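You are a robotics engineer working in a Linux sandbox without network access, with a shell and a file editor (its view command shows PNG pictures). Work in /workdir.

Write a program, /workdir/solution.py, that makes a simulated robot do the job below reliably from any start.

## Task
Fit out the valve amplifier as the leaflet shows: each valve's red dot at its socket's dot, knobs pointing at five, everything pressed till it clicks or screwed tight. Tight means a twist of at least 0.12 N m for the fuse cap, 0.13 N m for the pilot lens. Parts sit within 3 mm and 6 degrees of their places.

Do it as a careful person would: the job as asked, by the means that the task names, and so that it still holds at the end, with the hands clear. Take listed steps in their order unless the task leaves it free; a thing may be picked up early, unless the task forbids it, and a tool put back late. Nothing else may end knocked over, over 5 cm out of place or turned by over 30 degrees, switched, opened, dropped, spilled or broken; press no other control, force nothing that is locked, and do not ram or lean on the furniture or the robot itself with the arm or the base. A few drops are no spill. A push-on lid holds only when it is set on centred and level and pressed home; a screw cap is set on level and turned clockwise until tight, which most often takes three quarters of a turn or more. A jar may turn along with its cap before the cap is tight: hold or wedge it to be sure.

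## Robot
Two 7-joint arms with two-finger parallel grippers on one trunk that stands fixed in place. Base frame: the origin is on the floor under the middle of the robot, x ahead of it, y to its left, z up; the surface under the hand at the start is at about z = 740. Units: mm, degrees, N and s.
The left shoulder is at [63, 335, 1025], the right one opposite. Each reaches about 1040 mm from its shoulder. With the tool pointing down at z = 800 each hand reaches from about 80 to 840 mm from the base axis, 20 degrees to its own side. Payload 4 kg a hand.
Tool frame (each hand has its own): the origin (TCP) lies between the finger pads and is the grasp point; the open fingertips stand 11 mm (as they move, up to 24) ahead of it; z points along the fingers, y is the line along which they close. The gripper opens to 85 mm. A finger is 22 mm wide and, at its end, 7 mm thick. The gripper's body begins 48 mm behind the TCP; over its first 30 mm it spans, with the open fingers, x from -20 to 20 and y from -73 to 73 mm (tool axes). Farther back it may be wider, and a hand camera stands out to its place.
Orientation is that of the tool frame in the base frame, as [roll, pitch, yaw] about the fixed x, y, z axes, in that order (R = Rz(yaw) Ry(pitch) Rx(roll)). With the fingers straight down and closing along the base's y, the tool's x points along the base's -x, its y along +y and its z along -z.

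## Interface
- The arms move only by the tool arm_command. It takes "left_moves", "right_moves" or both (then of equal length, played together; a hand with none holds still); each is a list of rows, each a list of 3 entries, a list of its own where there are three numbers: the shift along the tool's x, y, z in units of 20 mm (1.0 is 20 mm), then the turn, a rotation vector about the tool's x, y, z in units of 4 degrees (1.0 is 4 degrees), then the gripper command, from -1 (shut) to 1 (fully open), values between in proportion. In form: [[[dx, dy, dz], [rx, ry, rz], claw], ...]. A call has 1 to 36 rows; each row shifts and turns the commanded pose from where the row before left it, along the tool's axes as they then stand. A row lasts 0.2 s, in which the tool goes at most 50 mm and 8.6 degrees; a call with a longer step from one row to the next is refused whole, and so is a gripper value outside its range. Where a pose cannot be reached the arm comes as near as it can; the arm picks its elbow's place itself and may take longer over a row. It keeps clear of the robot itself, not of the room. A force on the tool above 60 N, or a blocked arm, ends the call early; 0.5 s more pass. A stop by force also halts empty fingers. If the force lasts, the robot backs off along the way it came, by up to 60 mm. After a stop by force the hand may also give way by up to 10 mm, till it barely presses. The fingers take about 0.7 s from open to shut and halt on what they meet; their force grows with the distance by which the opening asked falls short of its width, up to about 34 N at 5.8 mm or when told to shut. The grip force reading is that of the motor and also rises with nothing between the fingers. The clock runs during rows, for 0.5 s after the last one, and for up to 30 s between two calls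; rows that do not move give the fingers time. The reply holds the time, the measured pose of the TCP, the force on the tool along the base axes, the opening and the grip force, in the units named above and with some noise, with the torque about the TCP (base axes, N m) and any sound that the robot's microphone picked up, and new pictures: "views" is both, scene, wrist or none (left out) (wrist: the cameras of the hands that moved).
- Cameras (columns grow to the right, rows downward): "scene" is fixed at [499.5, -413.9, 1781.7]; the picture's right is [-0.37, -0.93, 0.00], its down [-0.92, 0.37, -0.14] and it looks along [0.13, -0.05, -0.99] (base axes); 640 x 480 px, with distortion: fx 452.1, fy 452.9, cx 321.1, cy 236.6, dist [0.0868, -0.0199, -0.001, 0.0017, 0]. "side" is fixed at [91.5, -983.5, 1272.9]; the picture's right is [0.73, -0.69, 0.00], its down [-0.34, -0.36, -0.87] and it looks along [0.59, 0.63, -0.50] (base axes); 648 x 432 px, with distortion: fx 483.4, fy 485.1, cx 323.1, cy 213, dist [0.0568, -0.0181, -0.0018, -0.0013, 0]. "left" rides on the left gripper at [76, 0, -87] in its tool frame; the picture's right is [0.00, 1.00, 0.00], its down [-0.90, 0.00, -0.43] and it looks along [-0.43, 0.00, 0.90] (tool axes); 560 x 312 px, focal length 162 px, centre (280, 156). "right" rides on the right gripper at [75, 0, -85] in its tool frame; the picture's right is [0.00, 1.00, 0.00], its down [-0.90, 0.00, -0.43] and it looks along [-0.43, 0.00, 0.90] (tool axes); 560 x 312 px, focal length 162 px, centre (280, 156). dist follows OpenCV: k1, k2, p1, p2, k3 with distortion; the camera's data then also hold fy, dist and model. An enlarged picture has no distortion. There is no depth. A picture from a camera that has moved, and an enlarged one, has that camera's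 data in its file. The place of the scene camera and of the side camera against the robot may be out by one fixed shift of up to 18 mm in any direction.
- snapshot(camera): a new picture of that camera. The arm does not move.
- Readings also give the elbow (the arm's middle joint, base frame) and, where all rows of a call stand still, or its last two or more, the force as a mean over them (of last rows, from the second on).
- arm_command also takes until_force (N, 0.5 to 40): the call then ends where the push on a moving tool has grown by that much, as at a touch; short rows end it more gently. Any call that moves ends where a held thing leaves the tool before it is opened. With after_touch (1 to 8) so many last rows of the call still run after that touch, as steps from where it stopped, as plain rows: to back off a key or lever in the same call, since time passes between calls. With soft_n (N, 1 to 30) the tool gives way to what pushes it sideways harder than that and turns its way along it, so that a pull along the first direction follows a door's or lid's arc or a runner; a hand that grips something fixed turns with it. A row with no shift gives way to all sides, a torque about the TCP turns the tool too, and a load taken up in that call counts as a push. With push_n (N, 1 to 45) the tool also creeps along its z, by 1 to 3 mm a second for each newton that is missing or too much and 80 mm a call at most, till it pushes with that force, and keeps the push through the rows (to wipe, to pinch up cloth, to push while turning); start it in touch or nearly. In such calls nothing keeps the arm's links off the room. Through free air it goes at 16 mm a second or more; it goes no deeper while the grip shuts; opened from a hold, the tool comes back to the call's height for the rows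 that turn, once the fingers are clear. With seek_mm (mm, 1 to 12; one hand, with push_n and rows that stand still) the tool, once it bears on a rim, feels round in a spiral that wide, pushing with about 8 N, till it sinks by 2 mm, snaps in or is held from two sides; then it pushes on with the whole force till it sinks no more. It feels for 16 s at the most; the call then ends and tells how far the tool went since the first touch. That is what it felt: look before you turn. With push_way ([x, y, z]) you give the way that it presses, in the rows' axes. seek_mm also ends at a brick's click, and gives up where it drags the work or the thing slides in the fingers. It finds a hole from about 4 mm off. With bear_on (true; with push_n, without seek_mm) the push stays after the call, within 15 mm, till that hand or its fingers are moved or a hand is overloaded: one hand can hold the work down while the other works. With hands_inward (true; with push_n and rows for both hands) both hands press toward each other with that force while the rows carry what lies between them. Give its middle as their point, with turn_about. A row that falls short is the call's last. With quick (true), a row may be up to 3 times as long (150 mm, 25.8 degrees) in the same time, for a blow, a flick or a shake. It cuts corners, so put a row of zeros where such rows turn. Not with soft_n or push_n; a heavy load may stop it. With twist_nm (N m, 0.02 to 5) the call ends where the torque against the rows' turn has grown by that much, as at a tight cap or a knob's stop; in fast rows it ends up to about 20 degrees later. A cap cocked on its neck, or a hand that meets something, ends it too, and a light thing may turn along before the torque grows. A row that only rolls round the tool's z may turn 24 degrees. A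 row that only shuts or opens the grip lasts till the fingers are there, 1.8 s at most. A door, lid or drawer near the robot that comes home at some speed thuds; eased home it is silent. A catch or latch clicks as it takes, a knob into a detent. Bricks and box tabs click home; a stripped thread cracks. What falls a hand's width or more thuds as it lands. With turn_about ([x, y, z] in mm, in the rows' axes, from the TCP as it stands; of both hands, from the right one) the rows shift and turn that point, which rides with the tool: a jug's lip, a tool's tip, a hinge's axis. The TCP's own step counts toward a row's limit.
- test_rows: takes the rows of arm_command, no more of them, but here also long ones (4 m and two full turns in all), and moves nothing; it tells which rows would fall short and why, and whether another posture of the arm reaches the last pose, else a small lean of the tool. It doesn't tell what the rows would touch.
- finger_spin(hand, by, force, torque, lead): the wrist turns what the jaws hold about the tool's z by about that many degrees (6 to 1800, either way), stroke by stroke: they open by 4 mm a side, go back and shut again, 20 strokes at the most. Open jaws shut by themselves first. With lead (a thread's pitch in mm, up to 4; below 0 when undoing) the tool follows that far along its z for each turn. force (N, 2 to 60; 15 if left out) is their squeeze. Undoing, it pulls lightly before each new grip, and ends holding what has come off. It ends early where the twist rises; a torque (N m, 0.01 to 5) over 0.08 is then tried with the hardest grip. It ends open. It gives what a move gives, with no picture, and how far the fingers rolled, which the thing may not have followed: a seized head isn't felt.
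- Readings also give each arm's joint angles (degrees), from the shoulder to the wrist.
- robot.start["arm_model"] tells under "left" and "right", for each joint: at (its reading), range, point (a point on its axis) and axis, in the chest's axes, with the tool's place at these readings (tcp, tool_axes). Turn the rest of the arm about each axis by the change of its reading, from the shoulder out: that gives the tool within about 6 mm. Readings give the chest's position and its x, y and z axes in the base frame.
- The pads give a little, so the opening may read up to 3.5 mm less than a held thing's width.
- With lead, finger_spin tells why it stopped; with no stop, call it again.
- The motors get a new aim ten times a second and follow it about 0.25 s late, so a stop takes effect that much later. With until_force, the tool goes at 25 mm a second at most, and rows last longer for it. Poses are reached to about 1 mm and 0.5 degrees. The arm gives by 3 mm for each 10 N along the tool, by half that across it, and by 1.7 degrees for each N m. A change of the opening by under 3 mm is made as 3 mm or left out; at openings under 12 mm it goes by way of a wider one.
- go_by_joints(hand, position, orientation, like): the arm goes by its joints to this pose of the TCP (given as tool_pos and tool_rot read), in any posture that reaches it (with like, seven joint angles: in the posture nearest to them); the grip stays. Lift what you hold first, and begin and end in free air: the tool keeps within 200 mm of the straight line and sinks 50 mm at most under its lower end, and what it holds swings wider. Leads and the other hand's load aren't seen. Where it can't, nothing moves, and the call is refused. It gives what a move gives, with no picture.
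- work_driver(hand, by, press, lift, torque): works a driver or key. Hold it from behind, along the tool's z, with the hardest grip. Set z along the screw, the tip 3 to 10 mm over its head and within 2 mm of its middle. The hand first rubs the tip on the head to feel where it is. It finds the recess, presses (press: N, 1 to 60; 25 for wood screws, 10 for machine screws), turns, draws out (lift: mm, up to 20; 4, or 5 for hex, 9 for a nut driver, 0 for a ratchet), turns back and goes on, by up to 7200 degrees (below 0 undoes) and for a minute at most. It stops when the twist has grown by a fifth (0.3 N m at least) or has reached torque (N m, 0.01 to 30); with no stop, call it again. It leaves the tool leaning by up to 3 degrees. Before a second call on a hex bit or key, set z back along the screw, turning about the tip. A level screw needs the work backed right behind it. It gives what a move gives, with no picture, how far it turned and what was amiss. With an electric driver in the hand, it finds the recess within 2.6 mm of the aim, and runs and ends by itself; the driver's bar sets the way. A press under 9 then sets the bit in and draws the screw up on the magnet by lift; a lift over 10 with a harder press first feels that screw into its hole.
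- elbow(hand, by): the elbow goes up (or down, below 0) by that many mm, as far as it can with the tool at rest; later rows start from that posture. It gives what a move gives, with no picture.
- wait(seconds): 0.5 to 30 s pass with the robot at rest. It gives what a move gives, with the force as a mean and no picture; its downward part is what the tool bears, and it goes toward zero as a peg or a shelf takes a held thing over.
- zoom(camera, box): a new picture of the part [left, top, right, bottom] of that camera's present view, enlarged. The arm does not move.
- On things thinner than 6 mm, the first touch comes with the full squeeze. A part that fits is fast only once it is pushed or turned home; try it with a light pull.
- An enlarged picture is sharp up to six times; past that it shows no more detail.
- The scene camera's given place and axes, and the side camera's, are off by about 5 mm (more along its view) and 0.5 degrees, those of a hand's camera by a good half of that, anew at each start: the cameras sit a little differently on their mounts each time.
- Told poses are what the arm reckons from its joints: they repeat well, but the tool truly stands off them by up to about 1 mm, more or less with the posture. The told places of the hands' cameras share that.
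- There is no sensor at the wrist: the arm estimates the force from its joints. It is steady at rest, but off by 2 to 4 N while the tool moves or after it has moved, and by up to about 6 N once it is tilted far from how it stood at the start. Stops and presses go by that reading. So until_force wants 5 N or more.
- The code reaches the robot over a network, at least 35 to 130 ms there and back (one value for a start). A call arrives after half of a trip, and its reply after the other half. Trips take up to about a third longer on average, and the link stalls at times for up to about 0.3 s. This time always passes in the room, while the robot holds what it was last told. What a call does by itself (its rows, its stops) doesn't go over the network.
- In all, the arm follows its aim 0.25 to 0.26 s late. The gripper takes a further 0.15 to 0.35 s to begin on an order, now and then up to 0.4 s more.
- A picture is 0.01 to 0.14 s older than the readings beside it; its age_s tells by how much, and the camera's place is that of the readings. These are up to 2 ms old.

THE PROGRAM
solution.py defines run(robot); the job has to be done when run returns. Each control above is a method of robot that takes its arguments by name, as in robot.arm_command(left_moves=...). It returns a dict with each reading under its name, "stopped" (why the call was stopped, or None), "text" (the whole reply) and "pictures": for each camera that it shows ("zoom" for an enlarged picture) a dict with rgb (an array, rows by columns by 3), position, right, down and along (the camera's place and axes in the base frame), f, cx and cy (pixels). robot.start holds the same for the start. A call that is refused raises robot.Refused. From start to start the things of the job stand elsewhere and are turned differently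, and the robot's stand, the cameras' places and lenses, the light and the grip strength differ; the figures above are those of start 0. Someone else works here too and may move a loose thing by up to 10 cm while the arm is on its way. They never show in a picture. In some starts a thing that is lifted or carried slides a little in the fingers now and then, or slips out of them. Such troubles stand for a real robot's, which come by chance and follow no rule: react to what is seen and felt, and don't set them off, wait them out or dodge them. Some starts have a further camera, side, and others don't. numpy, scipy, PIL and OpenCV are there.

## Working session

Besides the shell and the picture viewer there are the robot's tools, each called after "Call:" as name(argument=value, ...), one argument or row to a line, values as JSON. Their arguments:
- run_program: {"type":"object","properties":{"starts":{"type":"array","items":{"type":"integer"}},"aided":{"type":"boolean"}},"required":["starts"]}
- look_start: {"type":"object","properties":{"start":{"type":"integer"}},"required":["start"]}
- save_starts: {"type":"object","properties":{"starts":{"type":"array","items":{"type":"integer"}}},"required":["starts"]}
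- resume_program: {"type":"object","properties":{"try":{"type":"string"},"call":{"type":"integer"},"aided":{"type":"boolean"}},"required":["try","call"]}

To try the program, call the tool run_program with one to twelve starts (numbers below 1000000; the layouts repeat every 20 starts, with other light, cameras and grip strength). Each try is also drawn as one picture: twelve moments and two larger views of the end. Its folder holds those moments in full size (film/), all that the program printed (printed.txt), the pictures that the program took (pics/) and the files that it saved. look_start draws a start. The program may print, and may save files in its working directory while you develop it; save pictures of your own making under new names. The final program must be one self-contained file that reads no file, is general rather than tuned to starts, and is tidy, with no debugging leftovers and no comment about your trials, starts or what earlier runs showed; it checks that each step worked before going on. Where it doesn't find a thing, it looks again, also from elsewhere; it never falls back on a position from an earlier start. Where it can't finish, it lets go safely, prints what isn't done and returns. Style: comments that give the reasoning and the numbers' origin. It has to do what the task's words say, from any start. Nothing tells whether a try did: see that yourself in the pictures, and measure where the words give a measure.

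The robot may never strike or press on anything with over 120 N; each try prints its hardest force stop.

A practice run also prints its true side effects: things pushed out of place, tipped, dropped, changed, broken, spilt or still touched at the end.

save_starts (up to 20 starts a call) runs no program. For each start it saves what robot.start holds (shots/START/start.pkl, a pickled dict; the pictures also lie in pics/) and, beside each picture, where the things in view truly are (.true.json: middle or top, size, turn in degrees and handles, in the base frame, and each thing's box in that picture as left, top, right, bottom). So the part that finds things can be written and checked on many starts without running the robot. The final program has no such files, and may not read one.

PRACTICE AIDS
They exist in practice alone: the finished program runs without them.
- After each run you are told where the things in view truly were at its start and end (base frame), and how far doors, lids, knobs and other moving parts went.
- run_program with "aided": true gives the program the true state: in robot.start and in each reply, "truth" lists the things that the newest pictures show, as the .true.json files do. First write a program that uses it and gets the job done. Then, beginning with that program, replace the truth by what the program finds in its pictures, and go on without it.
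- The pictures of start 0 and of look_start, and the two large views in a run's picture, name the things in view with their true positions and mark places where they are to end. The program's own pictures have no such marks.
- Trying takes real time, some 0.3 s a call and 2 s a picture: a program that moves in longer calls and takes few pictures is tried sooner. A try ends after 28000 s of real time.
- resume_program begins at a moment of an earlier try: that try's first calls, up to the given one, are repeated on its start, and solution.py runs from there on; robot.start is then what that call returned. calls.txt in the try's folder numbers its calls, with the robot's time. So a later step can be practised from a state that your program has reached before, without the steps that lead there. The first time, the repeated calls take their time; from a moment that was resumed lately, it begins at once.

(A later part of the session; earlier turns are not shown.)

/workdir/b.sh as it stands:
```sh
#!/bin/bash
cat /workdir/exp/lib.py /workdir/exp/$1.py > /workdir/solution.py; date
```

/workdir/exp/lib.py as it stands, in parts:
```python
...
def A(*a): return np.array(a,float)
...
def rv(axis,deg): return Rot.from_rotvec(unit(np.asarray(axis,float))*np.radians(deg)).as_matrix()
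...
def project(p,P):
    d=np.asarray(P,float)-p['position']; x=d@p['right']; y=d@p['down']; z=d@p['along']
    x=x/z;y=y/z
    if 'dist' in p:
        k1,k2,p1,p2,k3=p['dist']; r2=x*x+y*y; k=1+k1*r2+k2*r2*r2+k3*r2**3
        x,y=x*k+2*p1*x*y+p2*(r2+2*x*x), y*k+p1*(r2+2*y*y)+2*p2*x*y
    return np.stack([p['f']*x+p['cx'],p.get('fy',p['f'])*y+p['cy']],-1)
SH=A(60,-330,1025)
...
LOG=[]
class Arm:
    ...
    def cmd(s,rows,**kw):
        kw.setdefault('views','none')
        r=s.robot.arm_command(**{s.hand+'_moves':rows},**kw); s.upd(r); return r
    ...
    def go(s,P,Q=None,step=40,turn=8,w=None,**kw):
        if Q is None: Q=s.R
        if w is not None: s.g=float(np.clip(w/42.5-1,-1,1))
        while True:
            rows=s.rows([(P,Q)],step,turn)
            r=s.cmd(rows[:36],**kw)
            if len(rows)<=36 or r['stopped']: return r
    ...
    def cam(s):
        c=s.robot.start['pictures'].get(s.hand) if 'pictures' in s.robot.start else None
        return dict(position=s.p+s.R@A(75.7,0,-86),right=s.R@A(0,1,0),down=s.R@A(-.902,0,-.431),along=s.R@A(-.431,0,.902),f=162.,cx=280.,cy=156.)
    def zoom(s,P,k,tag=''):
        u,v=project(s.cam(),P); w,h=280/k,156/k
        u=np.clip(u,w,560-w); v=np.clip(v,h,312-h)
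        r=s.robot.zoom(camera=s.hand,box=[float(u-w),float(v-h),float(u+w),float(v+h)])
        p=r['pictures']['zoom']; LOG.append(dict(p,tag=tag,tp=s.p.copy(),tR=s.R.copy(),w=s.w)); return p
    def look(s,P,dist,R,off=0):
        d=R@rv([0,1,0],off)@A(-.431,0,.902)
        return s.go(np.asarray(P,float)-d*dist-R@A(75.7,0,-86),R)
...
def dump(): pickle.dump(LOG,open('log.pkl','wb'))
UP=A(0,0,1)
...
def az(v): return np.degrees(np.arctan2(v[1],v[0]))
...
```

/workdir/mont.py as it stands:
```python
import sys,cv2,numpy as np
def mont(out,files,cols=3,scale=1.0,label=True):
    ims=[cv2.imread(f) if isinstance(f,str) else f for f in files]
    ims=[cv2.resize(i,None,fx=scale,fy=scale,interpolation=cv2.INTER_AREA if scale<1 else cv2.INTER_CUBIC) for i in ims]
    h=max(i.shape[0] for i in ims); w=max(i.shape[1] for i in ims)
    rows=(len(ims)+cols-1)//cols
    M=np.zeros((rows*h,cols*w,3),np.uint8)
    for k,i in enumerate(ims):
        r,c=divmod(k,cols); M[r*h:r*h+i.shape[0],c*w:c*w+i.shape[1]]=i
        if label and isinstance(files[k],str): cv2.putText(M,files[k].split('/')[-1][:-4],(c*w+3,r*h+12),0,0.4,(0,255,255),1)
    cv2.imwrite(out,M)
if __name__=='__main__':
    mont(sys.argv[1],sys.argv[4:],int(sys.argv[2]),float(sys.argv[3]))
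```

Call:
run_program(
  starts=[0],
  aided=true,
)

```text
start 0: the program ran to its end; ended at 334 s after 212 calls; force stops 0; side effects: none; picture: runs/013_start0/film.png
truly, at the start (base frame, mm): glass fuse middle [659.0, -757.0, 760.0], turned -74.0 degrees; pilot bulb middle [451.0, -705.0, 752.0], turned -8.0 degrees; guard rail middle [805.0, -179.0, 814.0], turned 0.0 degrees; guard rail middle [853.0, -179.0, 814.0], turned 0.0 degrees; rectifier valve middle [717.0, -192.0, 791.0], turned -65.0 degrees; power valve middle [657.0, -192.0, 798.0], turned -130.0 degrees; power valve middle [488.0, -140.0, 756.0], turned 52.0 degrees; preamp valve middle [717.0, -248.0, 782.0], turned -120.0 degrees; shield can middle [535.0, -373.0, 754.0], turned -19.0 degrees; preamp valve middle [657.0, -248.0, 782.0], turned -45.0 degrees; shield can middle [504.0, -288.0, 754.0], turned 133.0 degrees; preamp valve middle [522.0, -233.0, 750.0], turned 163.0 degrees; shield can middle [559.0, -447.0, 754.0], turned 109.0 degrees; pointer knob middle [519.0, -527.0, 750.0], turned 77.0 degrees; pointer knob middle [586.0, -546.0, 750.0], turned 45.0 degrees; pointer knob middle [466.0, -533.0, 750.0], turned -35.0 degrees
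truly, at the end (base frame, mm): pilot bulb middle [451.0, -705.0, 752.0], turned -8.0 degrees; guard rail middle [740.0, -661.0, 844.0], turned -90.0 degrees; guard rail middle [740.0, -326.0, 844.0], turned -90.0 degrees; rectifier valve middle [758.0, -453.0, 810.0], turned -122.0 degrees; power valve middle [657.0, -192.0, 798.0], turned -131.0 degrees; power valve middle [488.0, -140.0, 756.0], turned 52.0 degrees; preamp valve middle [770.0, -513.0, 804.0], turned 2.0 degrees; shield can middle [734.0, -470.0, 826.0], turned 76.0 degrees; preamp valve middle [656.0, -248.0, 782.0], turned -46.0 degrees; shield can middle [504.0, -288.0, 754.0], turned 133.0 degrees; preamp valve middle [522.0, -233.0, 750.0], turned 163.0 degrees; shield can middle [559.0, -447.0, 754.0], turned 109.0 degrees; pointer knob middle [519.0, -527.0, 750.0], turned 77.0 degrees; pointer knob middle [586.0, -546.0, 750.0], turned 45.0 degrees; pointer knob middle [466.0, -533.0, 750.0], turned -35.0 degrees; fuse cap middle [728.0, -390.0, 807.0], turned 78.0 degrees
```

```bash
cd /workdir && cat runs/013_start0/log.txt | cut -c1-250 | grep -v -E '^(lifted|open)'; python3 mont.py v/a.png 5 0.6 $(ls runs/013_start0/pics/*zoom.png | head -50)
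```

```text
--- rect
at t12.9 p [ 713.4 -192.7  823.7] z [ 0.26  0.13 -0.96] F [0.2 0.7 0.5] T [-0.37 -0.18  0.15] w 43.1 0.1  []
shut t14.9 p [ 713.6 -192.9  824.1] z [ 0.26  0.13 -0.96] F [1.  0.5 1.6] T [-0.24 -0.05  0.22] w 28.3 34.3  []
above t22.5 p [ 792.3 -442.5  884.3] z [ 0.29 -0.   -0.96] F [-0.4  0.6 -0.2] T [-0.42 -0.25  0.04] w 28.3 33.8  []
touch t24.1 p [ 791.8 -442.6  882.3] z [ 0.29  0.01 -0.96] F [0.2 2.1 1.8] T [-0.53 -0.07 -0.03] w 28.3 33.7 stopped in row 4 (right hand): the force on the tool changed by as muc []
push 30 {'soft_n': 2} t25.9 p [ 796.6 -442.2  882.2] z [ 0.33  0.   -0.95] F [-1.4  2.3 25.6] T [-0.34 -0.06  0.  ] w 28.3 33.3  []
([801.0, -444.0, 850.0], -91.0, 7)
--- preamp
at t36.8 p [ 715.3 -248.   806. ] z [ 0.15 -0.08 -0.99] F [0.6 1.7 0.7] T [-0.53 -0.06  0.04] w 33.2 0.0  []
shut t38.3 p [ 715.3 -247.5  806.2] z [ 0.15 -0.08 -0.99] F [0.5 1.9 0.4] T [-0.51 -0.01  0.02] w 20.7 33.7  []
above t46.6 p [ 731.9 -470.   863.7] z [ 0.18 -0.   -0.98] F [ 0.   1.  -0.2] T [-0.49 -0.3  -0.08] w 20.3 33.6  []
touch t48.7 p [ 731.7 -469.7  855.5] z [ 0.17 -0.   -0.98] F [-1.6  1.4  1.3] T [-0.44 -0.14 -0.11] w 20.3 34.4 stopped in row 7 (right hand): the force on the tool changed by as muc []
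push 25 {'soft_n': 2} t50.5 p [ 731.2 -469.   854.6] z [ 0.18 -0.   -0.98] F [-3.7  2.4 22.1] T [-0.48 -0.15 -0.12] w 20.3 33.6  []
([735.0, -469.0, 829.0], -92.0, 4)
at t61.5 p [ 550.2 -377.7  771.2] z [-0.24  0.08 -0.97] F [ 1.3  2.1 -0.1] T [-0.41  0.25  0.16] w 43.1 0.0  []
shut t63.2 p [ 550.5 -377.8  770.9] z [-0.24  0.08 -0.97] F [2.2 0.7 1.5] T [-0.22  0.2   0.14] w 28.3 33.8  []
q [-8.1 48.1 -1.6 76.  -1.5 70.9 -9.1]
above t73.6 p [ 402.9 -603.5  796.4] z [-0.17 -0.95 -0.26] F [ 2.  -0.7  2.2] T [-0.14 -0.13 -0.01] w 28.3 33.8  []
q [  37.9   81.4   50.3  112.7   32.9   33.4 -142.7] [394.1, -80.0, 1083.2]
touch t76.9 p [ 402.8 -603.8  784.6] z [-0.17 -0.95 -0.26] F [ 2.  -0.2  1.5] T [-0.22 -0.03  0.19] w 28.3 33.7 stopped in row 12 (right hand): the force on the tool changed by as mu []
[-0.04  0.09  0.22]
--- can
at t91.3 p [ 398.1 -619.2  795.3] z [ 0.17 -0.   -0.98] F [0.5 0.6 1.2] T [-0.43 -0.07  0.11] w 41.2 0.1  []
shut t92.5 p [ 398.1 -618.9  795.4] z [ 0.18 -0.   -0.98] F [-0.2  1.   1. ] T [-0.46 -0.09 -0.08] w 27.9 33.7  []
above t101.1 p [ 731.9 -470.6  910.2] z [ 0.17  0.   -0.99] F [-0.6  1.7  0.4] T [-0.51 -0.15 -0.02] w 27.9 33.8  []
touch t107.4 p [ 732.9 -469.4  863.3] z [ 0.17  0.   -0.99] F [-0.6  1.2  1.2] T [-0.27 -0.13  0.15] w 27.9 33.8 stopped in row 28 (right hand): the force on the tool changed by as mu []
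push 8 {'soft_n': 2} t109.2 p [ 733.1 -469.8  854.2] z [ 0.17  0.   -0.98] F [-1.9  1.   5.7] T [-0.34 -0.07  0.1 ] w 27.9 33.1  []
([735.0, -470.0, 827.0], 81.0, 1)
push 14 {'soft_n': 2} t111.2 p [ 733.  -469.5  854. ] z [ 0.18 -0.01 -0.98] F [-2.1  3.3 13.3] T [-0.63 -0.14 -0.01] w 27.9 33.8  []
([735.0, -469.0, 827.0], 81.0, 1)
push 20 {'soft_n': 2} t113.2 p [ 732.5 -469.4  853. ] z [ 0.18 -0.01 -0.98] F [-2.9  2.2 18.7] T [-0.49 -0.11  0.02] w 27.9 34.0  ['heard: snap']
([734.0, -470.0, 826.0], 80.0, 0)
push 26 {'soft_n': 2} t115.2 p [ 732.2 -469.6  852.4] z [ 0.19 -0.01 -0.98] F [-2.7  2.  25. ] T [-0.31 -0.1   0.06] w 27.9 33.9  []
([734.0, -470.0, 826.0], 79.0, 0)
push 32 {'soft_n': 2} t117.2 p [ 732.  -469.8  845.3] z [ 0.2  -0.01 -0.98] F [ 0.8  1.9 25.4] T [-0.34 -0.13 -0.01] w 27.6 33.4  []
([734.0, -470.0, 826.0], 76.0, 0)
--- fuse
at t130.0 p [ 653.7 -754.   792.2] z [ 0.23 -0.13 -0.97] F [0.3 0.9 0.5] T [-0.32  0.01 -0.06] w 17.7 0.0  []
shut t132.0 p [ 653.7 -753.9  793.7] z [ 0.23 -0.13 -0.97] F [-0.4  1.4  1.8] T [-0.31  0.01 -0.04] w 6.1 32.7  []
above t140.6 p [ 722.1 -390.6  852. ] z [ 0.26  0.   -0.97] F [ 0.1  1.4 -0.7] T [-0.64  0.03  0.01] w 6.1 32.7  []
touch t143.5 p [ 722.9 -390.4  837.6] z [ 0.26  0.   -0.97] F [-0.6  1.4  2.1] T [-0.64  0.01 -0.02] w 6.1 32.5 stopped in row 11 (right hand): the force on the tool changed by as mu []
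--- cap
at t153.5 p [ 522.7 -744.2  772.4] z [-0. -0. -1.] F [ 0.7  1.  -0.8] T [-0.42  0.11 -0.03] w 30.8 0.0  []
shut t154.7 p [ 523.6 -744.5  772.4] z [-0. -0. -1.] F [ 0.7  0.7 -0.4] T [-0.38  0.11 -0.07] w 19.6 34.0  []
above t165.5 p [ 728.5 -390.8  849.4] z [ 0.    0.01 -1.  ] F [-0.6  1.6 -1.1] T [-0.51  0.07 -0.09] w 19.6 33.6  []
touch t168.1 p [ 729.4 -389.7  837.8] z [ 0.  0. -1.] F [ 0.1  0.7 -0.1] T [-0.25 -0.04 -0.03] w 19.6 33.5 stopped in row 9 (right hand): the force on the tool changed by as muc []
push 5 {'soft_n': 2} t170.0 p [ 729.2 -390.2  837.1] z [ 0.01 -0.01 -1.  ] F [-0.1  1.8  6.4] T [-0.67  0.12  0.03] w 19.6 33.7  []
None
spin t174.0 p [ 729.5 -390.6  830.5] z [ 0.   -0.01 -1.  ] F [ 1.3  1.7 -0.3] T [-0.56  0.05  0.02] w 19.6 33.7 it has come off its thread and is still held ['fingers rolled: 31.0', 'strokes: 1', 'stopped: it has come off its thread and is still held
[ -7.2  61.7  -6.3  44.4   6.1  74.1 -28.1] [ 0.86 -0.51  0.  ]
spin t239.3 p [ 728.1 -389.6  829.8] z [ 0.01 -0.02 -1.  ] F [ 0.4  1.4 -0.5] T [-0.44  0.06  0.15] w 30.4 0.1 the twist at the wrist rose to the torque asked for ['fingers rolled: 688.0', 'strokes: 7', 'stopped: the twist at the wrist rose to the to
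[ -4.5  60.8   1.   46.1   0.   72.7 -19.4] [ 0.91 -0.41  0.01]
spin t251.0 p [ 728.3 -389.8  829.8] z [ 0.01 -0.01 -1.  ] F [-0.2  1.2 -0.2] T [-0.36 -0.25 -0.01] w 29.6 0.1 the twist at the wrist rose to the torque asked for ['fingers rolled: 2.0', 'strokes: 2', 'stopped: the twist at the wrist rose to the torq
[ -4.3  60.8   1.9  46.   -1.   72.8 -23.5] [ 0.88 -0.48  0.01]
--- rail
at t261.6 p [ 803.4 -183.6  893.5] z [ 0.13  0.37 -0.92] F [ 0.9  2.  -0.1] T [-0.6  -0.06 -0.24] w 25.6 0.1  []
shut t262.9 p [ 802.9 -183.7  892.7] z [ 0.13  0.38 -0.92] F [0.6 2.8 0.4] T [-0.55  0.07 -0.12] w 8.7 33.3  []
[ -1.1  69.1 -25.3  19.1   2.7  83.2  85.2]
([812.0, -180.0, 836.0], 0.0, 6)
back t266.4 p [ 720.5 -184.8  945. ] z [-0.    0.37 -0.93] F [ 1.9  0.3 -1.7] T [-0.08  0.06  0.14] w 8.4 34.1  []
([860.0, -180.0, 814.0], 0.0, 0)
above t275.7 p [ 734.7 -657.1  950.6] z [ 0.37 -0.   -0.93] F [-0.9  1.5 -1.1] T [-0.43 -0.31 -0.1 ] w 8.0 34.0  []
[-31.8  53.   -3.9  44.5  -8.6  63.5  32.3]
([739.0, -655.0, 871.0], -90.0, 2)
touch t278.6 p [ 735.5 -656.8  943.1] z [ 0.38 -0.   -0.93] F [-0.3  1.  -0.1] T [-0.54 -0.3  -0.03] w 8.0 34.2 stopped in row 8 (right hand): the force on the tool changed by as muc []
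[ 734.54 -657.1   943.06] ([740.0, -655.0, 864.0], -90.0, 2)
push 8 {'soft_n': 2} t280.6 p [ 735.6 -657.   943.1] z [ 0.38 -0.   -0.93] F [-1.   1.2  7.3] T [-0.46 -0.26 -0.01] w 8.0 33.8  []
([740.0, -655.0, 864.0], -90.0, 2)
push 15 {'soft_n': 2} t282.6 p [ 735.8 -657.5  943. ] z [ 0.38 -0.   -0.92] F [-1.2  1.1 13.7] T [-0.41 -0.25 -0.01] w 8.0 33.5  []
([740.0, -655.0, 864.0], -90.0, 2)
push 22 {'soft_n': 2} t284.6 p [ 735.7 -658.5  942.6] z [ 0.39 -0.01 -0.92] F [-2.3  0.5 21.5] T [-0.36 -0.13  0.06] w 8.4 34.0  []
([741.0, -656.0, 864.0], -90.0, 2)
push 30 {'soft_n': 2} t286.6 p [ 735.6 -658.6  942.2] z [ 0.41 -0.01 -0.91] F [-1.2  0.8 29. ] T [-0.5  -0.27 -0.06] w 8.4 34.0  []
([741.0, -656.0, 864.0], -90.0, 2)
([740.0, -660.0, 844.0], -90.0, 4)
--- rail
at t299.2 p [ 849.  -183.6  891.8] z [ 0.24  0.38 -0.9 ] F [1.4 2.1 0.2] T [-0.48 -0.04 -0.24] w 26.0 0.1  []
shut t301.2 p [ 848.9 -184.4  892.2] z [ 0.23  0.38 -0.9 ] F [-1.4  3.2  0.5] T [-0.49  0.12 -0.26] w 9.1 34.0  []
[  2.   75.2 -16.4   4.5  -4.6  84.7  88.8]
([862.0, -181.0, 837.0], 0.0, 9)
back t305.4 p [ 722.5 -184.9  943. ] z [ 0.    0.38 -0.93] F [ 2.3  2.2 -0.6] T [-0.47  0.05  0.01] w 8.0 34.0  []
([720.0, -181.0, 863.0], 0.0, 2)
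above t316.2 p [ 735.4 -322.9  951.2] z [ 0.37 -0.   -0.93] F [-0.9  1.5 -0.2] T [-0.55 -0.35 -0.01] w 8.0 33.8  []
[ 4.5 39.3  7.5 71.5 -6.6 47.8  3.8]
([739.0, -321.0, 872.0], -90.0, 2)
touch t319.2 p [ 735.4 -323.   943. ] z [ 0.37  0.   -0.93] F [-0.6  2.   1.3] T [-0.53 -0.16  0.01] w 8.0 33.7 stopped in row 9 (right hand): the force on the tool changed by as muc []
[ 735.3  -323.1   943.06] ([739.0, -321.0, 864.0], -90.0, 2)
push 8 {'soft_n': 2} t321.2 p [ 735.8 -323.   942.9] z [ 0.38  0.   -0.93] F [-2.   2.1  7.1] T [-0.53 -0.03 -0.01] w 8.0 33.8  []
([740.0, -321.0, 864.0], -90.0, 2)
push 15 {'soft_n': 2} t323.1 p [ 735.9 -322.9  942.7] z [ 0.38  0.   -0.92] F [-3.6  1.7 14. ] T [-0.42 -0.19 -0.01] w 8.0 34.0  []
([740.0, -321.0, 864.0], -90.0, 2)
push 22 {'soft_n': 2} t325.1 p [ 736.1 -323.4  942.5] z [ 0.4   0.   -0.92] F [-2.3  1.2 21.2] T [-0.57 -0.04 -0.06] w 8.0 33.9  []
([740.0, -321.0, 864.0], -90.0, 2)
push 30 {'soft_n': 2} t327.1 p [ 735.8 -323.8  941.8] z [ 0.42  0.   -0.91] F [-1.   0.8 28.7] T [-0.51 -0.3  -0.04] w 8.0 33.9  []
([740.0, -321.0, 864.0], -90.0, 2)
([740.0, -326.0, 844.0], -90.0, 3)
[-1.8 25.7 10.5 72.6 -4.4 81.8  2. ]
```

View /workdir/v/a.png

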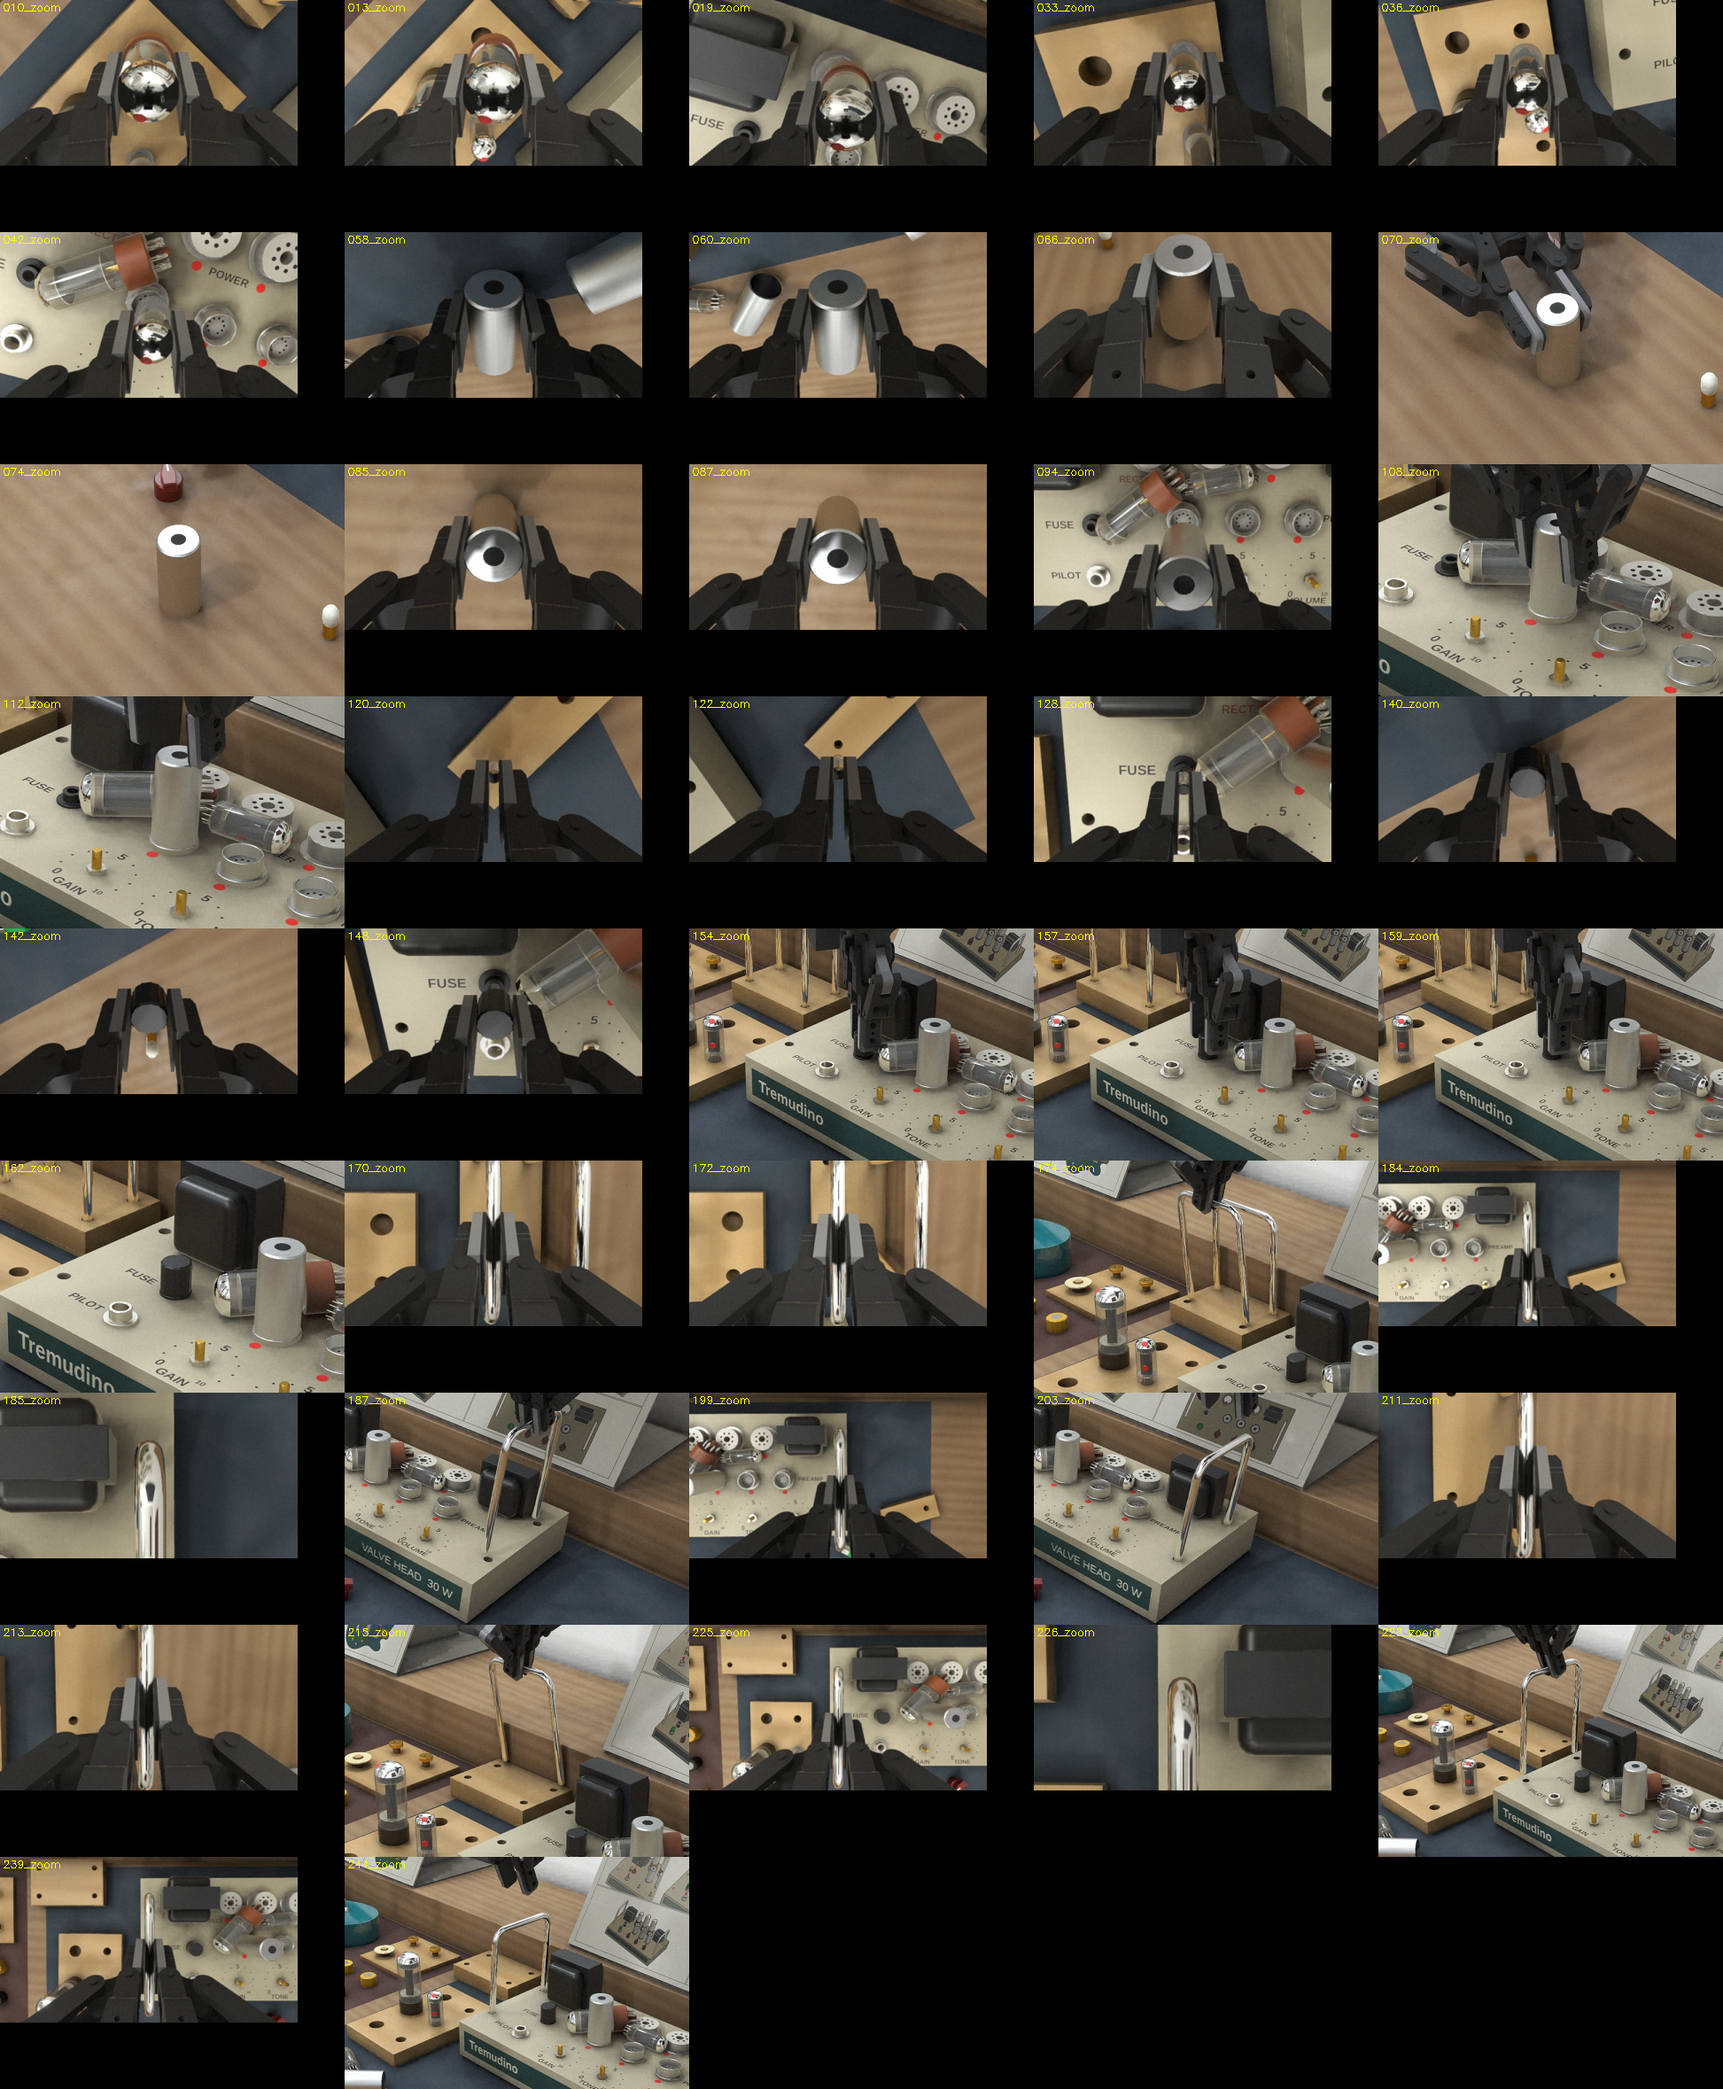

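```bash
cd /workdir
df -h . | tail -1; du -sh runs; python3 - <<'E'
import pickle
s=pickle.load(open('/workdir/shots/0/start.pkl','rb'))
print(s.keys()); 
import pprint; pprint.pprint(s['arm_model']['right'],width=200)
for i in range(20):
    s=pickle.load(open(f'/workdir/shots/{i}/start.pkl','rb'))
    print(i,s['left_tool_pos'],s['left_tool_rot'],s['right_tool_pos'],s['right_tool_rot'],s['right_joint angles'],s['chest position'], s['pictures']['right']['f'],s['pictures']['right']['rgb'].shape)
E
grep -h -i -A3 "test\|fall short" runs/00[3-5]_start0/printed.txt | cut -c1-400 | head -30
```

```text
/dev/vda        252G  1.9G   80G   3% /
368M	runs
dict_keys(['stopped', 'text', 'clock', 'left_tool_pos', 'left_tool_rot', 'left_force', 'left_wrist_torque', 'left_width', 'left_finger_force', 'left_joint angles', 'left_elbow', 'right_tool_pos', 'right_tool_rot', 'right_force', 'right_wrist_torque', 'right_width', 'right_finger_force', 'right_joint angles', 'right_elbow', 'chest position', 'chest axes', 'pictures', 'arm_model'])
{'at': [-9.25, 11.42, 30.32, 91.77, -5.85, 78.41, -139.75],
 'axis': [[0.0, 0.0, 1.0], [0.1608, 0.987, 0.0], [-0.1955, 0.0318, -0.9802], [0.6272, 0.7724, -0.1], [-0.7475, 0.633, 0.2011], [0.6462, 0.7631, -0.0001], [0.0001, 0.0, 1.0]],
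 'point': [[60.0, -330.0, -128.4], [59.1, -335.3, 0.0], [99.2, -348.3, 206.2], [144.4, -350.1, 411.8], [304.2, -477.1, 369.2], [383.5, -544.0, 347.9], [383.6, -543.9, 180.5]],
 'range': [[-175.0, 175.0], [-126.0, 126.0], [-175.0, 175.0], [2.0, 145.0], [-175.0, 175.0], [-117.0, 117.0], [-175.0, 175.0]],
 'slides': [False, False, False, False, False, False, False],
 'tcp': [383.5, -543.9, 38.4],
 'tool_axes': [[-1.0, 0.0002, 0.0001], [0.0002, 1.0, 0.0], [-0.0001, 0.0, -1.0]]}
0 [543.5, -0.8, 1084.9] [-180.0, -0.1, -179.9] [383.8, -543.6, 1063.1] [180.0, 0.0, 180.0] [-9.3, 11.4, 30.3, 91.8, -5.9, 78.4, -139.8] [-0.1, -0.2, 1024.9] 162.0 (312, 560, 3)
1 [454.0, -67.6, 1106.0] [-179.9, -0.2, 179.9] [433.6, -492.3, 1091.9] [180.0, 0.0, -179.9] [8.3, 14.8, 42.8, 84.1, -10.1, 84.9, -145.5] [0.0, -0.1, 1024.7] 162.0 (312, 560, 3)
2 [375.3, -32.5, 1011.3] [-180.0, 0.0, -179.9] [440.1, -548.8, 1076.3] [-180.0, 0.0, -179.9] [-7.8, 18.6, 32.1, 80.7, -9.8, 83.5, -140.3] [-0.1, 0.1, 1024.7] 162.0 (312, 560, 3)
3 [373.5, -44.6, 1015.3] [-180.0, 0.0, -179.9] [346.5, -510.2, 1019.6] [-180.0, 0.0, 180.0] [-5.8, 6.1, 29.7, 105.9, -3.2, 68.8, -143.5] [-0.1, 0.1, 1024.8] 162.0 (312, 560, 3)
4 [376.3, -9.0, 1022.7] [-180.0, 0.0, -180.0] [465.2, -494.7, 1096.6] [-180.0, 0.0, 180.0] [13.5, 21.7, 54.6, 78.1, -17.6, 89.0, -140.6] [-0.2, -0.0, 1024.9] 162.0 (312, 560, 3)
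5 [374.0, -43.1, 985.5] [-180.0, 0.0, 180.0] [354.1, -514.0, 1092.6] [179.9, -0.1, 179.9] [-10.8, 4.6, 23.7, 93.4, -1.8, 82.5, -145.4] [-0.1, 0.1, 1024.7] 162.0 (312, 560, 3)
6 [543.3, -9.4, 1083.3] [179.8, 0.0, -179.9] [363.2, -463.2, 1006.7] [180.0, 0.2, -179.9] [3.1, 5.7, 30.0, 108.8, -3.2, 66.1, -151.8] [0.1, -0.1, 1024.8] 162.0 (312, 560, 3)
7 [542.8, -18.5, 1079.7] [-179.9, 0.0, 179.8] [375.7, -581.4, 1085.3] [-180.0, 0.1, -180.0] [-25.2, 12.5, 17.6, 85.4, -3.9, 82.7, -137.1] [0.0, 0.0, 1024.8] 162.0 (312, 560, 3)
8 [533.2, -105.2, 1005.9] [-179.9, 0.0, -179.9] [421.0, -465.1, 1090.9] [-179.9, 0.0, 180.0] [22.5, 13.0, 55.1, 88.4, -10.6, 84.1, -146.9] [0.0, -0.0, 1024.7] 162.0 (312, 560, 3)
9 [533.7, -101.8, 1007.2] [180.0, 0.0, -180.0] [456.4, -624.0, 1057.3] [180.0, 0.0, 180.0] [-22.1, 26.2, 24.3, 72.0, -10.5, 83.9, -134.7] [-0.0, 0.0, 1025.0] 162.0 (312, 560, 3)
10 [454.4, -71.2, 1062.1] [180.0, 0.0, -180.0] [409.3, -473.9, 1058.8] [180.0, 0.0, -180.0] [15.6, 11.5, 47.1, 94.5, -8.6, 77.7, -147.2] [-0.0, -0.1, 1024.8] 162.0 (312, 560, 3)
11 [519.0, 450.5, 1026.5] [-180.0, 0.0, -180.0] [441.0, -536.3, 1051.9] [180.0, 0.0, 180.0] [-1.8, 19.1, 38.0, 85.6, -11.9, 79.2, -139.5] [0.0, -0.2, 1024.9] 162.0 (312, 560, 3)
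12 [375.6, -22.7, 1094.8] [-180.0, 0.0, 180.0] [506.2, -556.7, 1006.3] [180.0, 0.0, -180.0] [-2.2, 31.4, 42.5, 78.2, -21.1, 78.3, -135.3] [0.1, 0.0, 1024.6] 162.0 (312, 560, 3)
13 [541.4, -50.0, 1082.9] [-179.9, 0.1, -180.0] [450.2, -602.8, 1037.6] [-180.0, 0.0, -180.0] [-16.3, 24.7, 29.4, 78.9, -12.1, 79.5, -134.3] [0.0, 0.1, 1024.9] 162.0 (312, 560, 3)
14 [541.9, -37.4, 1093.9] [-179.9, 0.0, 180.0] [427.2, -628.1, 1019.0] [-180.0, 0.0, 180.0] [-29.9, 23.8, 14.2, 81.7, -5.9, 75.3, -135.6] [-0.2, -0.2, 1024.7] 162.0 (312, 560, 3)
15 [375.3, -29.9, 1035.1] [180.0, 0.0, 180.0] [366.8, -557.1, 1051.9] [180.0, 0.0, -180.0] [-19.9, 10.5, 20.4, 94.2, -3.7, 75.9, -139.1] [-0.2, 0.1, 1024.8] 162.0 (312, 560, 3)
16 [375.8, -16.0, 1049.5] [180.0, 0.0, 179.9] [357.7, -526.8, 1035.7] [180.0, 0.0, 180.0] [-9.6, 7.9, 27.9, 100.7, -3.9, 72.3, -141.6] [-0.2, -0.1, 1024.8] 162.0 (312, 560, 3)
17 [541.9, -50.1, 1064.4] [-179.9, 0.1, -179.9] [403.9, -479.7, 1115.4] [-180.0, 0.0, -179.9] [7.8, 8.9, 38.1, 85.6, -5.4, 87.4, -149.7] [0.0, -0.1, 1024.8] 162.0 (312, 560, 3)
18 [452.4, -83.0, 1086.6] [-179.9, 0.0, 180.0] [383.8, -522.2, 1082.0] [-180.0, 0.0, -179.9] [-2.2, 9.4, 34.6, 90.9, -5.4, 81.4, -142.7] [-0.1, -0.0, 1024.7] 162.0 (312, 560, 3)
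19 [518.8, 450.4, 1056.9] [180.0, 0.0, 180.0] [405.6, -478.1, 1085.3] [-180.0, -0.1, 180.0] [16.9, 10.7, 49.5, 90.7, -8.1, 82.5, -146.8] [0.0, 0.0, 1024.7] 162.0 (312, 560, 3)
right hand would fall short: row 1 (row 1: joint 4 at its end (1 is at the shoulder); short by 48.0 mm and 0.0 degrees; no clear posture reaches the last pose from here; it does with the tool turned by [0.0, -30.0, 0.0] degrees about the base axes)
look t2.5 p [ 658.  -490.1  997.2] z [-0. -0. -1.] F [-0.5  0.2 -0.8] T [-0.35 -0.22  0.14] w 85.1 0.0 q [  -6.   47.   26.   45.  -19.   90. -156.] None ["right joints allow a turn about the tool's z of: [20.0, -360.0]"]
move 0.4831876754760742
zoom 0.38912367820739746
```

```bash
cd /workdir && cat > exp/e11.py <<'E'
def HR(h,p=0,r=0): return rv(UP,h)@rv([1,0,0],r)@rv([0,1,0],-p)@np.diag([1.,-1,-1])
TR={}
def shot(a,box,tag):
    r=a.robot.zoom(camera='right',box=[float(b) for b in box]); p=r['pictures']['zoom']
    LOG.append(dict(p,tag=tag,box=box,tp=a.p.copy(),tR=a.R.copy(),w=a.w,truth=r.get('truth')))
    for t in r.get('truth') or []: TR[(t['name'],tuple(np.round(np.array(t['centre'])/8)))]=t
def at(a,P,k,tag):
    u,v=project(a.cam(),P); w,h=280/k,156/k
    u=np.clip(u,w,560-w); v=np.clip(v,h,312-h); shot(a,[u-w,v-h,u+w,v+h],tag)
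def cam_to(a,C,R): a.go(A(*C)-R@A(75.7,0,-86),R)
def run(robot):
    l=Arm(robot,'left'); l.cmd([[list(map(float,l.R.T@(A(380,480,1080)-l.p)/16/20)),[0,0,0],1]]*16)
    a=Arm(robot); a.go(A(500,-500,1100),HR(0,10))
    for y in (-750,-450,-150):
        cam_to(a,(605,y,1220),HR(0,10))
        for v in (6,96):
            for u in (120,280): shot(a,[u,v,u+160,v+90],'survey%d'%y)
    shot(a,[200,50,300,150],'square')
    D=A(742,-500,793.5)
    for i,(h,p,d) in enumerate([(0,25,240),(90,20,240),(-100,20,240),(0,35,150),(20,50,230)]):
        a.look(D,d,HR(h,p)); at(a,D,3 if d>200 else 2.2,'cal%d'%i)
    seen=[]
    for t in sorted(TR.values(),key=lambda t:(t['centre'][1])):
        c=A(*t['centre'])
        if not any(k in t['name'] for k in ('valve','can','pointer','pilot','fuse','rail')) or any(np.linalg.norm(c-s)<9 for s in seen): continue
        if 'rail' in t['name']: c[2]=880
        seen.append(c); azi=az(c-SH); top=max(c[2],t['foot_top_z'][1]-10); c[2]=top
        for j,(h,p) in enumerate([(0,25),(25,45)] if c[0]>680 or c[1]<-780 else [(0,25),(70,5)]):
            a.look(c,210,HR(azi+h,p)); at(a,c,3,'close%d %s'%(j,t['name'])); LOG[-1]['thing']=t
    LOG.append(list(TR.values())); dump()
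E
./b.sh e11
```

```text
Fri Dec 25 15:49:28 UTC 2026
```

Call:
run_program(
  starts=[100,101],
  aided=true,
)

```text
start 100: the program ran to its end; ended at 124 s after 92 calls; force stops 0; side effects: none; picture: runs/014_start100/film.png
truly, at the start (base frame, mm): glass fuse middle [659.0, -757.0, 760.0], turned -75.0 degrees; pilot bulb middle [451.0, -706.0, 752.0], turned -8.0 degrees; guard rail middle [805.0, -179.0, 814.0], turned 0.0 degrees; guard rail middle [853.0, -180.0, 814.0], turned 0.0 degrees; rectifier valve middle [717.0, -192.0, 791.0], turned -65.0 degrees; power valve middle [657.0, -192.0, 798.0], turned -130.0 degrees; power valve middle [488.0, -140.0, 756.0], turned 52.0 degrees; preamp valve middle [716.0, -248.0, 782.0], turned -120.0 degrees; shield can middle [535.0, -373.0, 754.0], turned -19.0 degrees; preamp valve middle [656.0, -248.0, 782.0], turned -45.0 degrees; shield can middle [504.0, -288.0, 754.0], turned 133.0 degrees; preamp valve middle [522.0, -233.0, 750.0], turned 163.0 degrees; shield can middle [559.0, -447.0, 754.0], turned 109.0 degrees; pointer knob middle [519.0, -527.0, 750.0], turned 77.0 degrees; pointer knob middle [586.0, -546.0, 750.0], turned 44.0 degrees; pointer knob middle [466.0, -533.0, 750.0], turned -35.0 degrees
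truly, at the end (base frame, mm): glass fuse middle [659.0, -757.0, 760.0], turned -75.0 degrees; pilot bulb middle [451.0, -706.0, 752.0], turned -8.0 degrees; guard rail middle [805.0, -179.0, 814.0], turned 0.0 degrees; guard rail middle [853.0, -180.0, 814.0], turned 0.0 degrees; rectifier valve middle [717.0, -192.0, 791.0], turned -65.0 degrees; power valve middle [657.0, -192.0, 798.0], turned -130.0 degrees; power valve middle [488.0, -140.0, 756.0], turned 52.0 degrees; preamp valve middle [716.0, -248.0, 782.0], turned -120.0 degrees; shield can middle [535.0, -373.0, 754.0], turned -19.0 degrees; preamp valve middle [656.0, -248.0, 782.0], turned -45.0 degrees; shield can middle [504.0, -288.0, 754.0], turned 133.0 degrees; preamp valve middle [522.0, -233.0, 750.0], turned 163.0 degrees; shield can middle [559.0, -447.0, 754.0], turned 109.0 degrees; pointer knob middle [519.0, -527.0, 750.0], turned 77.0 degrees; pointer knob middle [586.0, -546.0, 750.0], turned 44.0 degrees; pointer knob middle [466.0, -533.0, 750.0], turned -35.0 degrees

start 101: the program ran to its end; ended at 123 s after 96 calls; force stops 0; side effects: none; picture: runs/014_start101/film.png
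truly, at the start (base frame, mm): pilot bulb middle [651.0, -696.0, 752.0], turned -67.0 degrees; guard rail middle [774.0, -175.0, 814.0], turned -16.0 degrees; guard rail middle [820.0, -188.0, 814.0], turned -16.0 degrees; rectifier valve middle [638.0, -114.0, 756.0], turned 64.0 degrees; power valve middle [610.0, -180.0, 798.0], turned -133.0 degrees; power valve middle [552.0, -131.0, 756.0], turned -87.0 degrees; preamp valve middle [709.0, -248.0, 750.0], turned -176.0 degrees; shield can middle [494.0, -375.0, 754.0], turned 112.0 degrees; preamp valve middle [608.0, -236.0, 782.0], turned -48.0 degrees; shield can middle [579.0, -353.0, 754.0], turned -51.0 degrees; preamp valve middle [495.0, -206.0, 750.0], turned 176.0 degrees; shield can middle [475.0, -612.0, 754.0], turned 8.0 degrees; pointer knob middle [569.0, -486.0, 750.0], turned -54.0 degrees; pointer knob middle [512.0, -532.0, 750.0], turned 108.0 degrees; pointer knob middle [599.0, -549.0, 750.0], turned 174.0 degrees; fuse cap middle [579.0, -416.0, 750.0], turned 121.0 degrees
truly, at the end (base frame, mm): pilot bulb middle [651.0, -696.0, 752.0], turned -67.0 degrees; guard rail middle [774.0, -175.0, 814.0], turned -16.0 degrees; guard rail middle [820.0, -188.0, 814.0], turned -16.0 degrees; rectifier valve middle [638.0, -114.0, 756.0], turned 64.0 degrees; power valve middle [610.0, -180.0, 798.0], turned -133.0 degrees; power valve middle [552.0, -131.0, 756.0], turned -87.0 degrees; preamp valve middle [709.0, -248.0, 750.0], turned -176.0 degrees; shield can middle [494.0, -375.0, 754.0], turned 112.0 degrees; preamp valve middle [608.0, -236.0, 782.0], turned -48.0 degrees; shield can middle [579.0, -353.0, 754.0], turned -51.0 degrees; preamp valve middle [495.0, -206.0,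 750.0], turned 176.0 degrees; shield can middle [475.0, -612.0, 754.0], turned 8.0 degrees; pointer knob middle [569.0, -486.0, 750.0], turned -54.0 degrees; pointer knob middle [512.0, -532.0, 750.0], turned 108.0 degrees; pointer knob middle [599.0, -549.0, 750.0], turned 174.0 degrees; fuse cap middle [579.0, -416.0, 750.0], turned 121.0 degrees
```

```bash
cd /workdir; python3 - <<'E'
import pickle,cv2,numpy as np
from mont import mont
L=pickle.load(open('runs/014_start101/log.pkl','rb')); T=L.pop()
for p in L[:19]: print(p['tag'],p['rgb'].shape,round(p['f'],1),round(p['cx'],1),round(p['cy'],1),p['position'],p['rgb'].mean((0,1)).round())
print([ (t['name'],t['centre']) for t in T])
ims=[]
for k in range(3):
    t=[p['rgb'] for p in L[4*k:4*k+4]]
    ims.append(np.vstack([np.hstack(t[:2]),np.hstack(t[2:])])[:,:,::-1].copy())
mont('v/a.png',ims[::-1],1)
mont('v/b.png',[p['rgb'][:,:,::-1].copy() for p in L[12:]],6,0.6)
E
```

```text
survey-750 (312, 560, 3) 561.7 557.3 520.0 [ 604.7 -750.  1219.4] [140. 136. 116.]
survey-750 (312, 560, 3) 561.7 2.7 520.0 [ 604.7 -750.  1219.5] [154. 130.  98.]
survey-750 (312, 560, 3) 561.7 557.3 208.0 [ 604.8 -750.  1219.4] [139. 126. 106.]
survey-750 (312, 560, 3) 561.7 2.7 208.0 [ 604.8 -750.  1219.3] [174. 148. 112.]
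survey-450 (312, 560, 3) 561.7 557.3 520.0 [ 605.3 -449.3 1220. ] [153. 139. 112.]
survey-450 (312, 560, 3) 561.7 2.7 520.0 [ 605.2 -449.5 1220.2] [136. 132. 113.]
survey-450 (312, 560, 3) 561.7 557.3 208.0 [ 605.4 -449.7 1220. ] [146. 126. 101.]
survey-450 (312, 560, 3) 561.7 2.7 208.0 [ 605.9 -449.9 1220.1] [141. 123.  99.]
survey-150 (312, 560, 3) 561.7 557.3 520.0 [ 606.6 -149.  1219.6] [113. 112.  93.]
survey-150 (312, 560, 3) 561.7 2.7 520.0 [ 606.6 -149.2 1219.4] [155. 145. 117.]
survey-150 (312, 560, 3) 561.7 557.3 208.0 [ 606.  -149.8 1219.5] [139. 122.  99.]
survey-150 (312, 560, 3) 561.7 2.7 208.0 [ 606.  -149.9 1219.7] [141. 124. 100.]
square (312, 560, 3) 505.5 373.6 330.7 [ 606.  -150.  1219.7] [124. 108.  88.]
cal0 (312, 560, 3) 486.0 275.4 152.4 [ 746.2 -498.7 1033.6] [151. 144. 120.]
cal1 (312, 560, 3) 486.0 276.0 164.7 [ 747.8 -470.9 1028.8] [139. 133. 112.]
cal2 (312, 560, 3) 486.0 279.0 155.7 [ 738.  -524.  1032.1] [142. 135. 114.]
cal3 (312, 560, 3) 356.4 279.3 157.1 [ 717.1 -500.2  941.5] [138. 131. 109.]
cal4 (312, 560, 3) 486.0 279.6 157.8 [ 652.8 -532.9 1002.1] [158. 150. 125.]
close0 glass fuse (312, 560, 3) 486.1 278.5 153.0 [ 607.1 -704.9  975.3] [109. 105.  93.]
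[('pilot bulb', [651.0, -696.0, 752.0]), ('guard rail', [774.0, -175.0, 814.0]), ('guard rail', [820.0, -188.0, 814.0]), ('rectifier valve', [638.0, -114.0, 756.0]), ('power valve', [610.0, -180.0, 798.0]), ('power valve', [552.0, -131.0, 756.0]), ('preamp valve', [709.0, -248.0, 750.0]), ('shield can', [494.0, -375.0, 754.0]), ('preamp valve', [608.0, -236.0, 782.0]), ('shield can', [579.0, -353.0, 754.0]), ('preamp valve', [495.0, -206.0, 750.0]), ('shield can', [475.0, -612.0, 754.0]), ('pointer knob', [569.0, -486.0, 750.0]), ('pointer knob', [512.0, -532.0, 750.0]), ('pointer knob', [599.0, -549.0, 750.0]), ('fuse cap', [579.0, -416.0, 750.0]), ('glass fuse', [605.0, -702.0, 760.0])]
```

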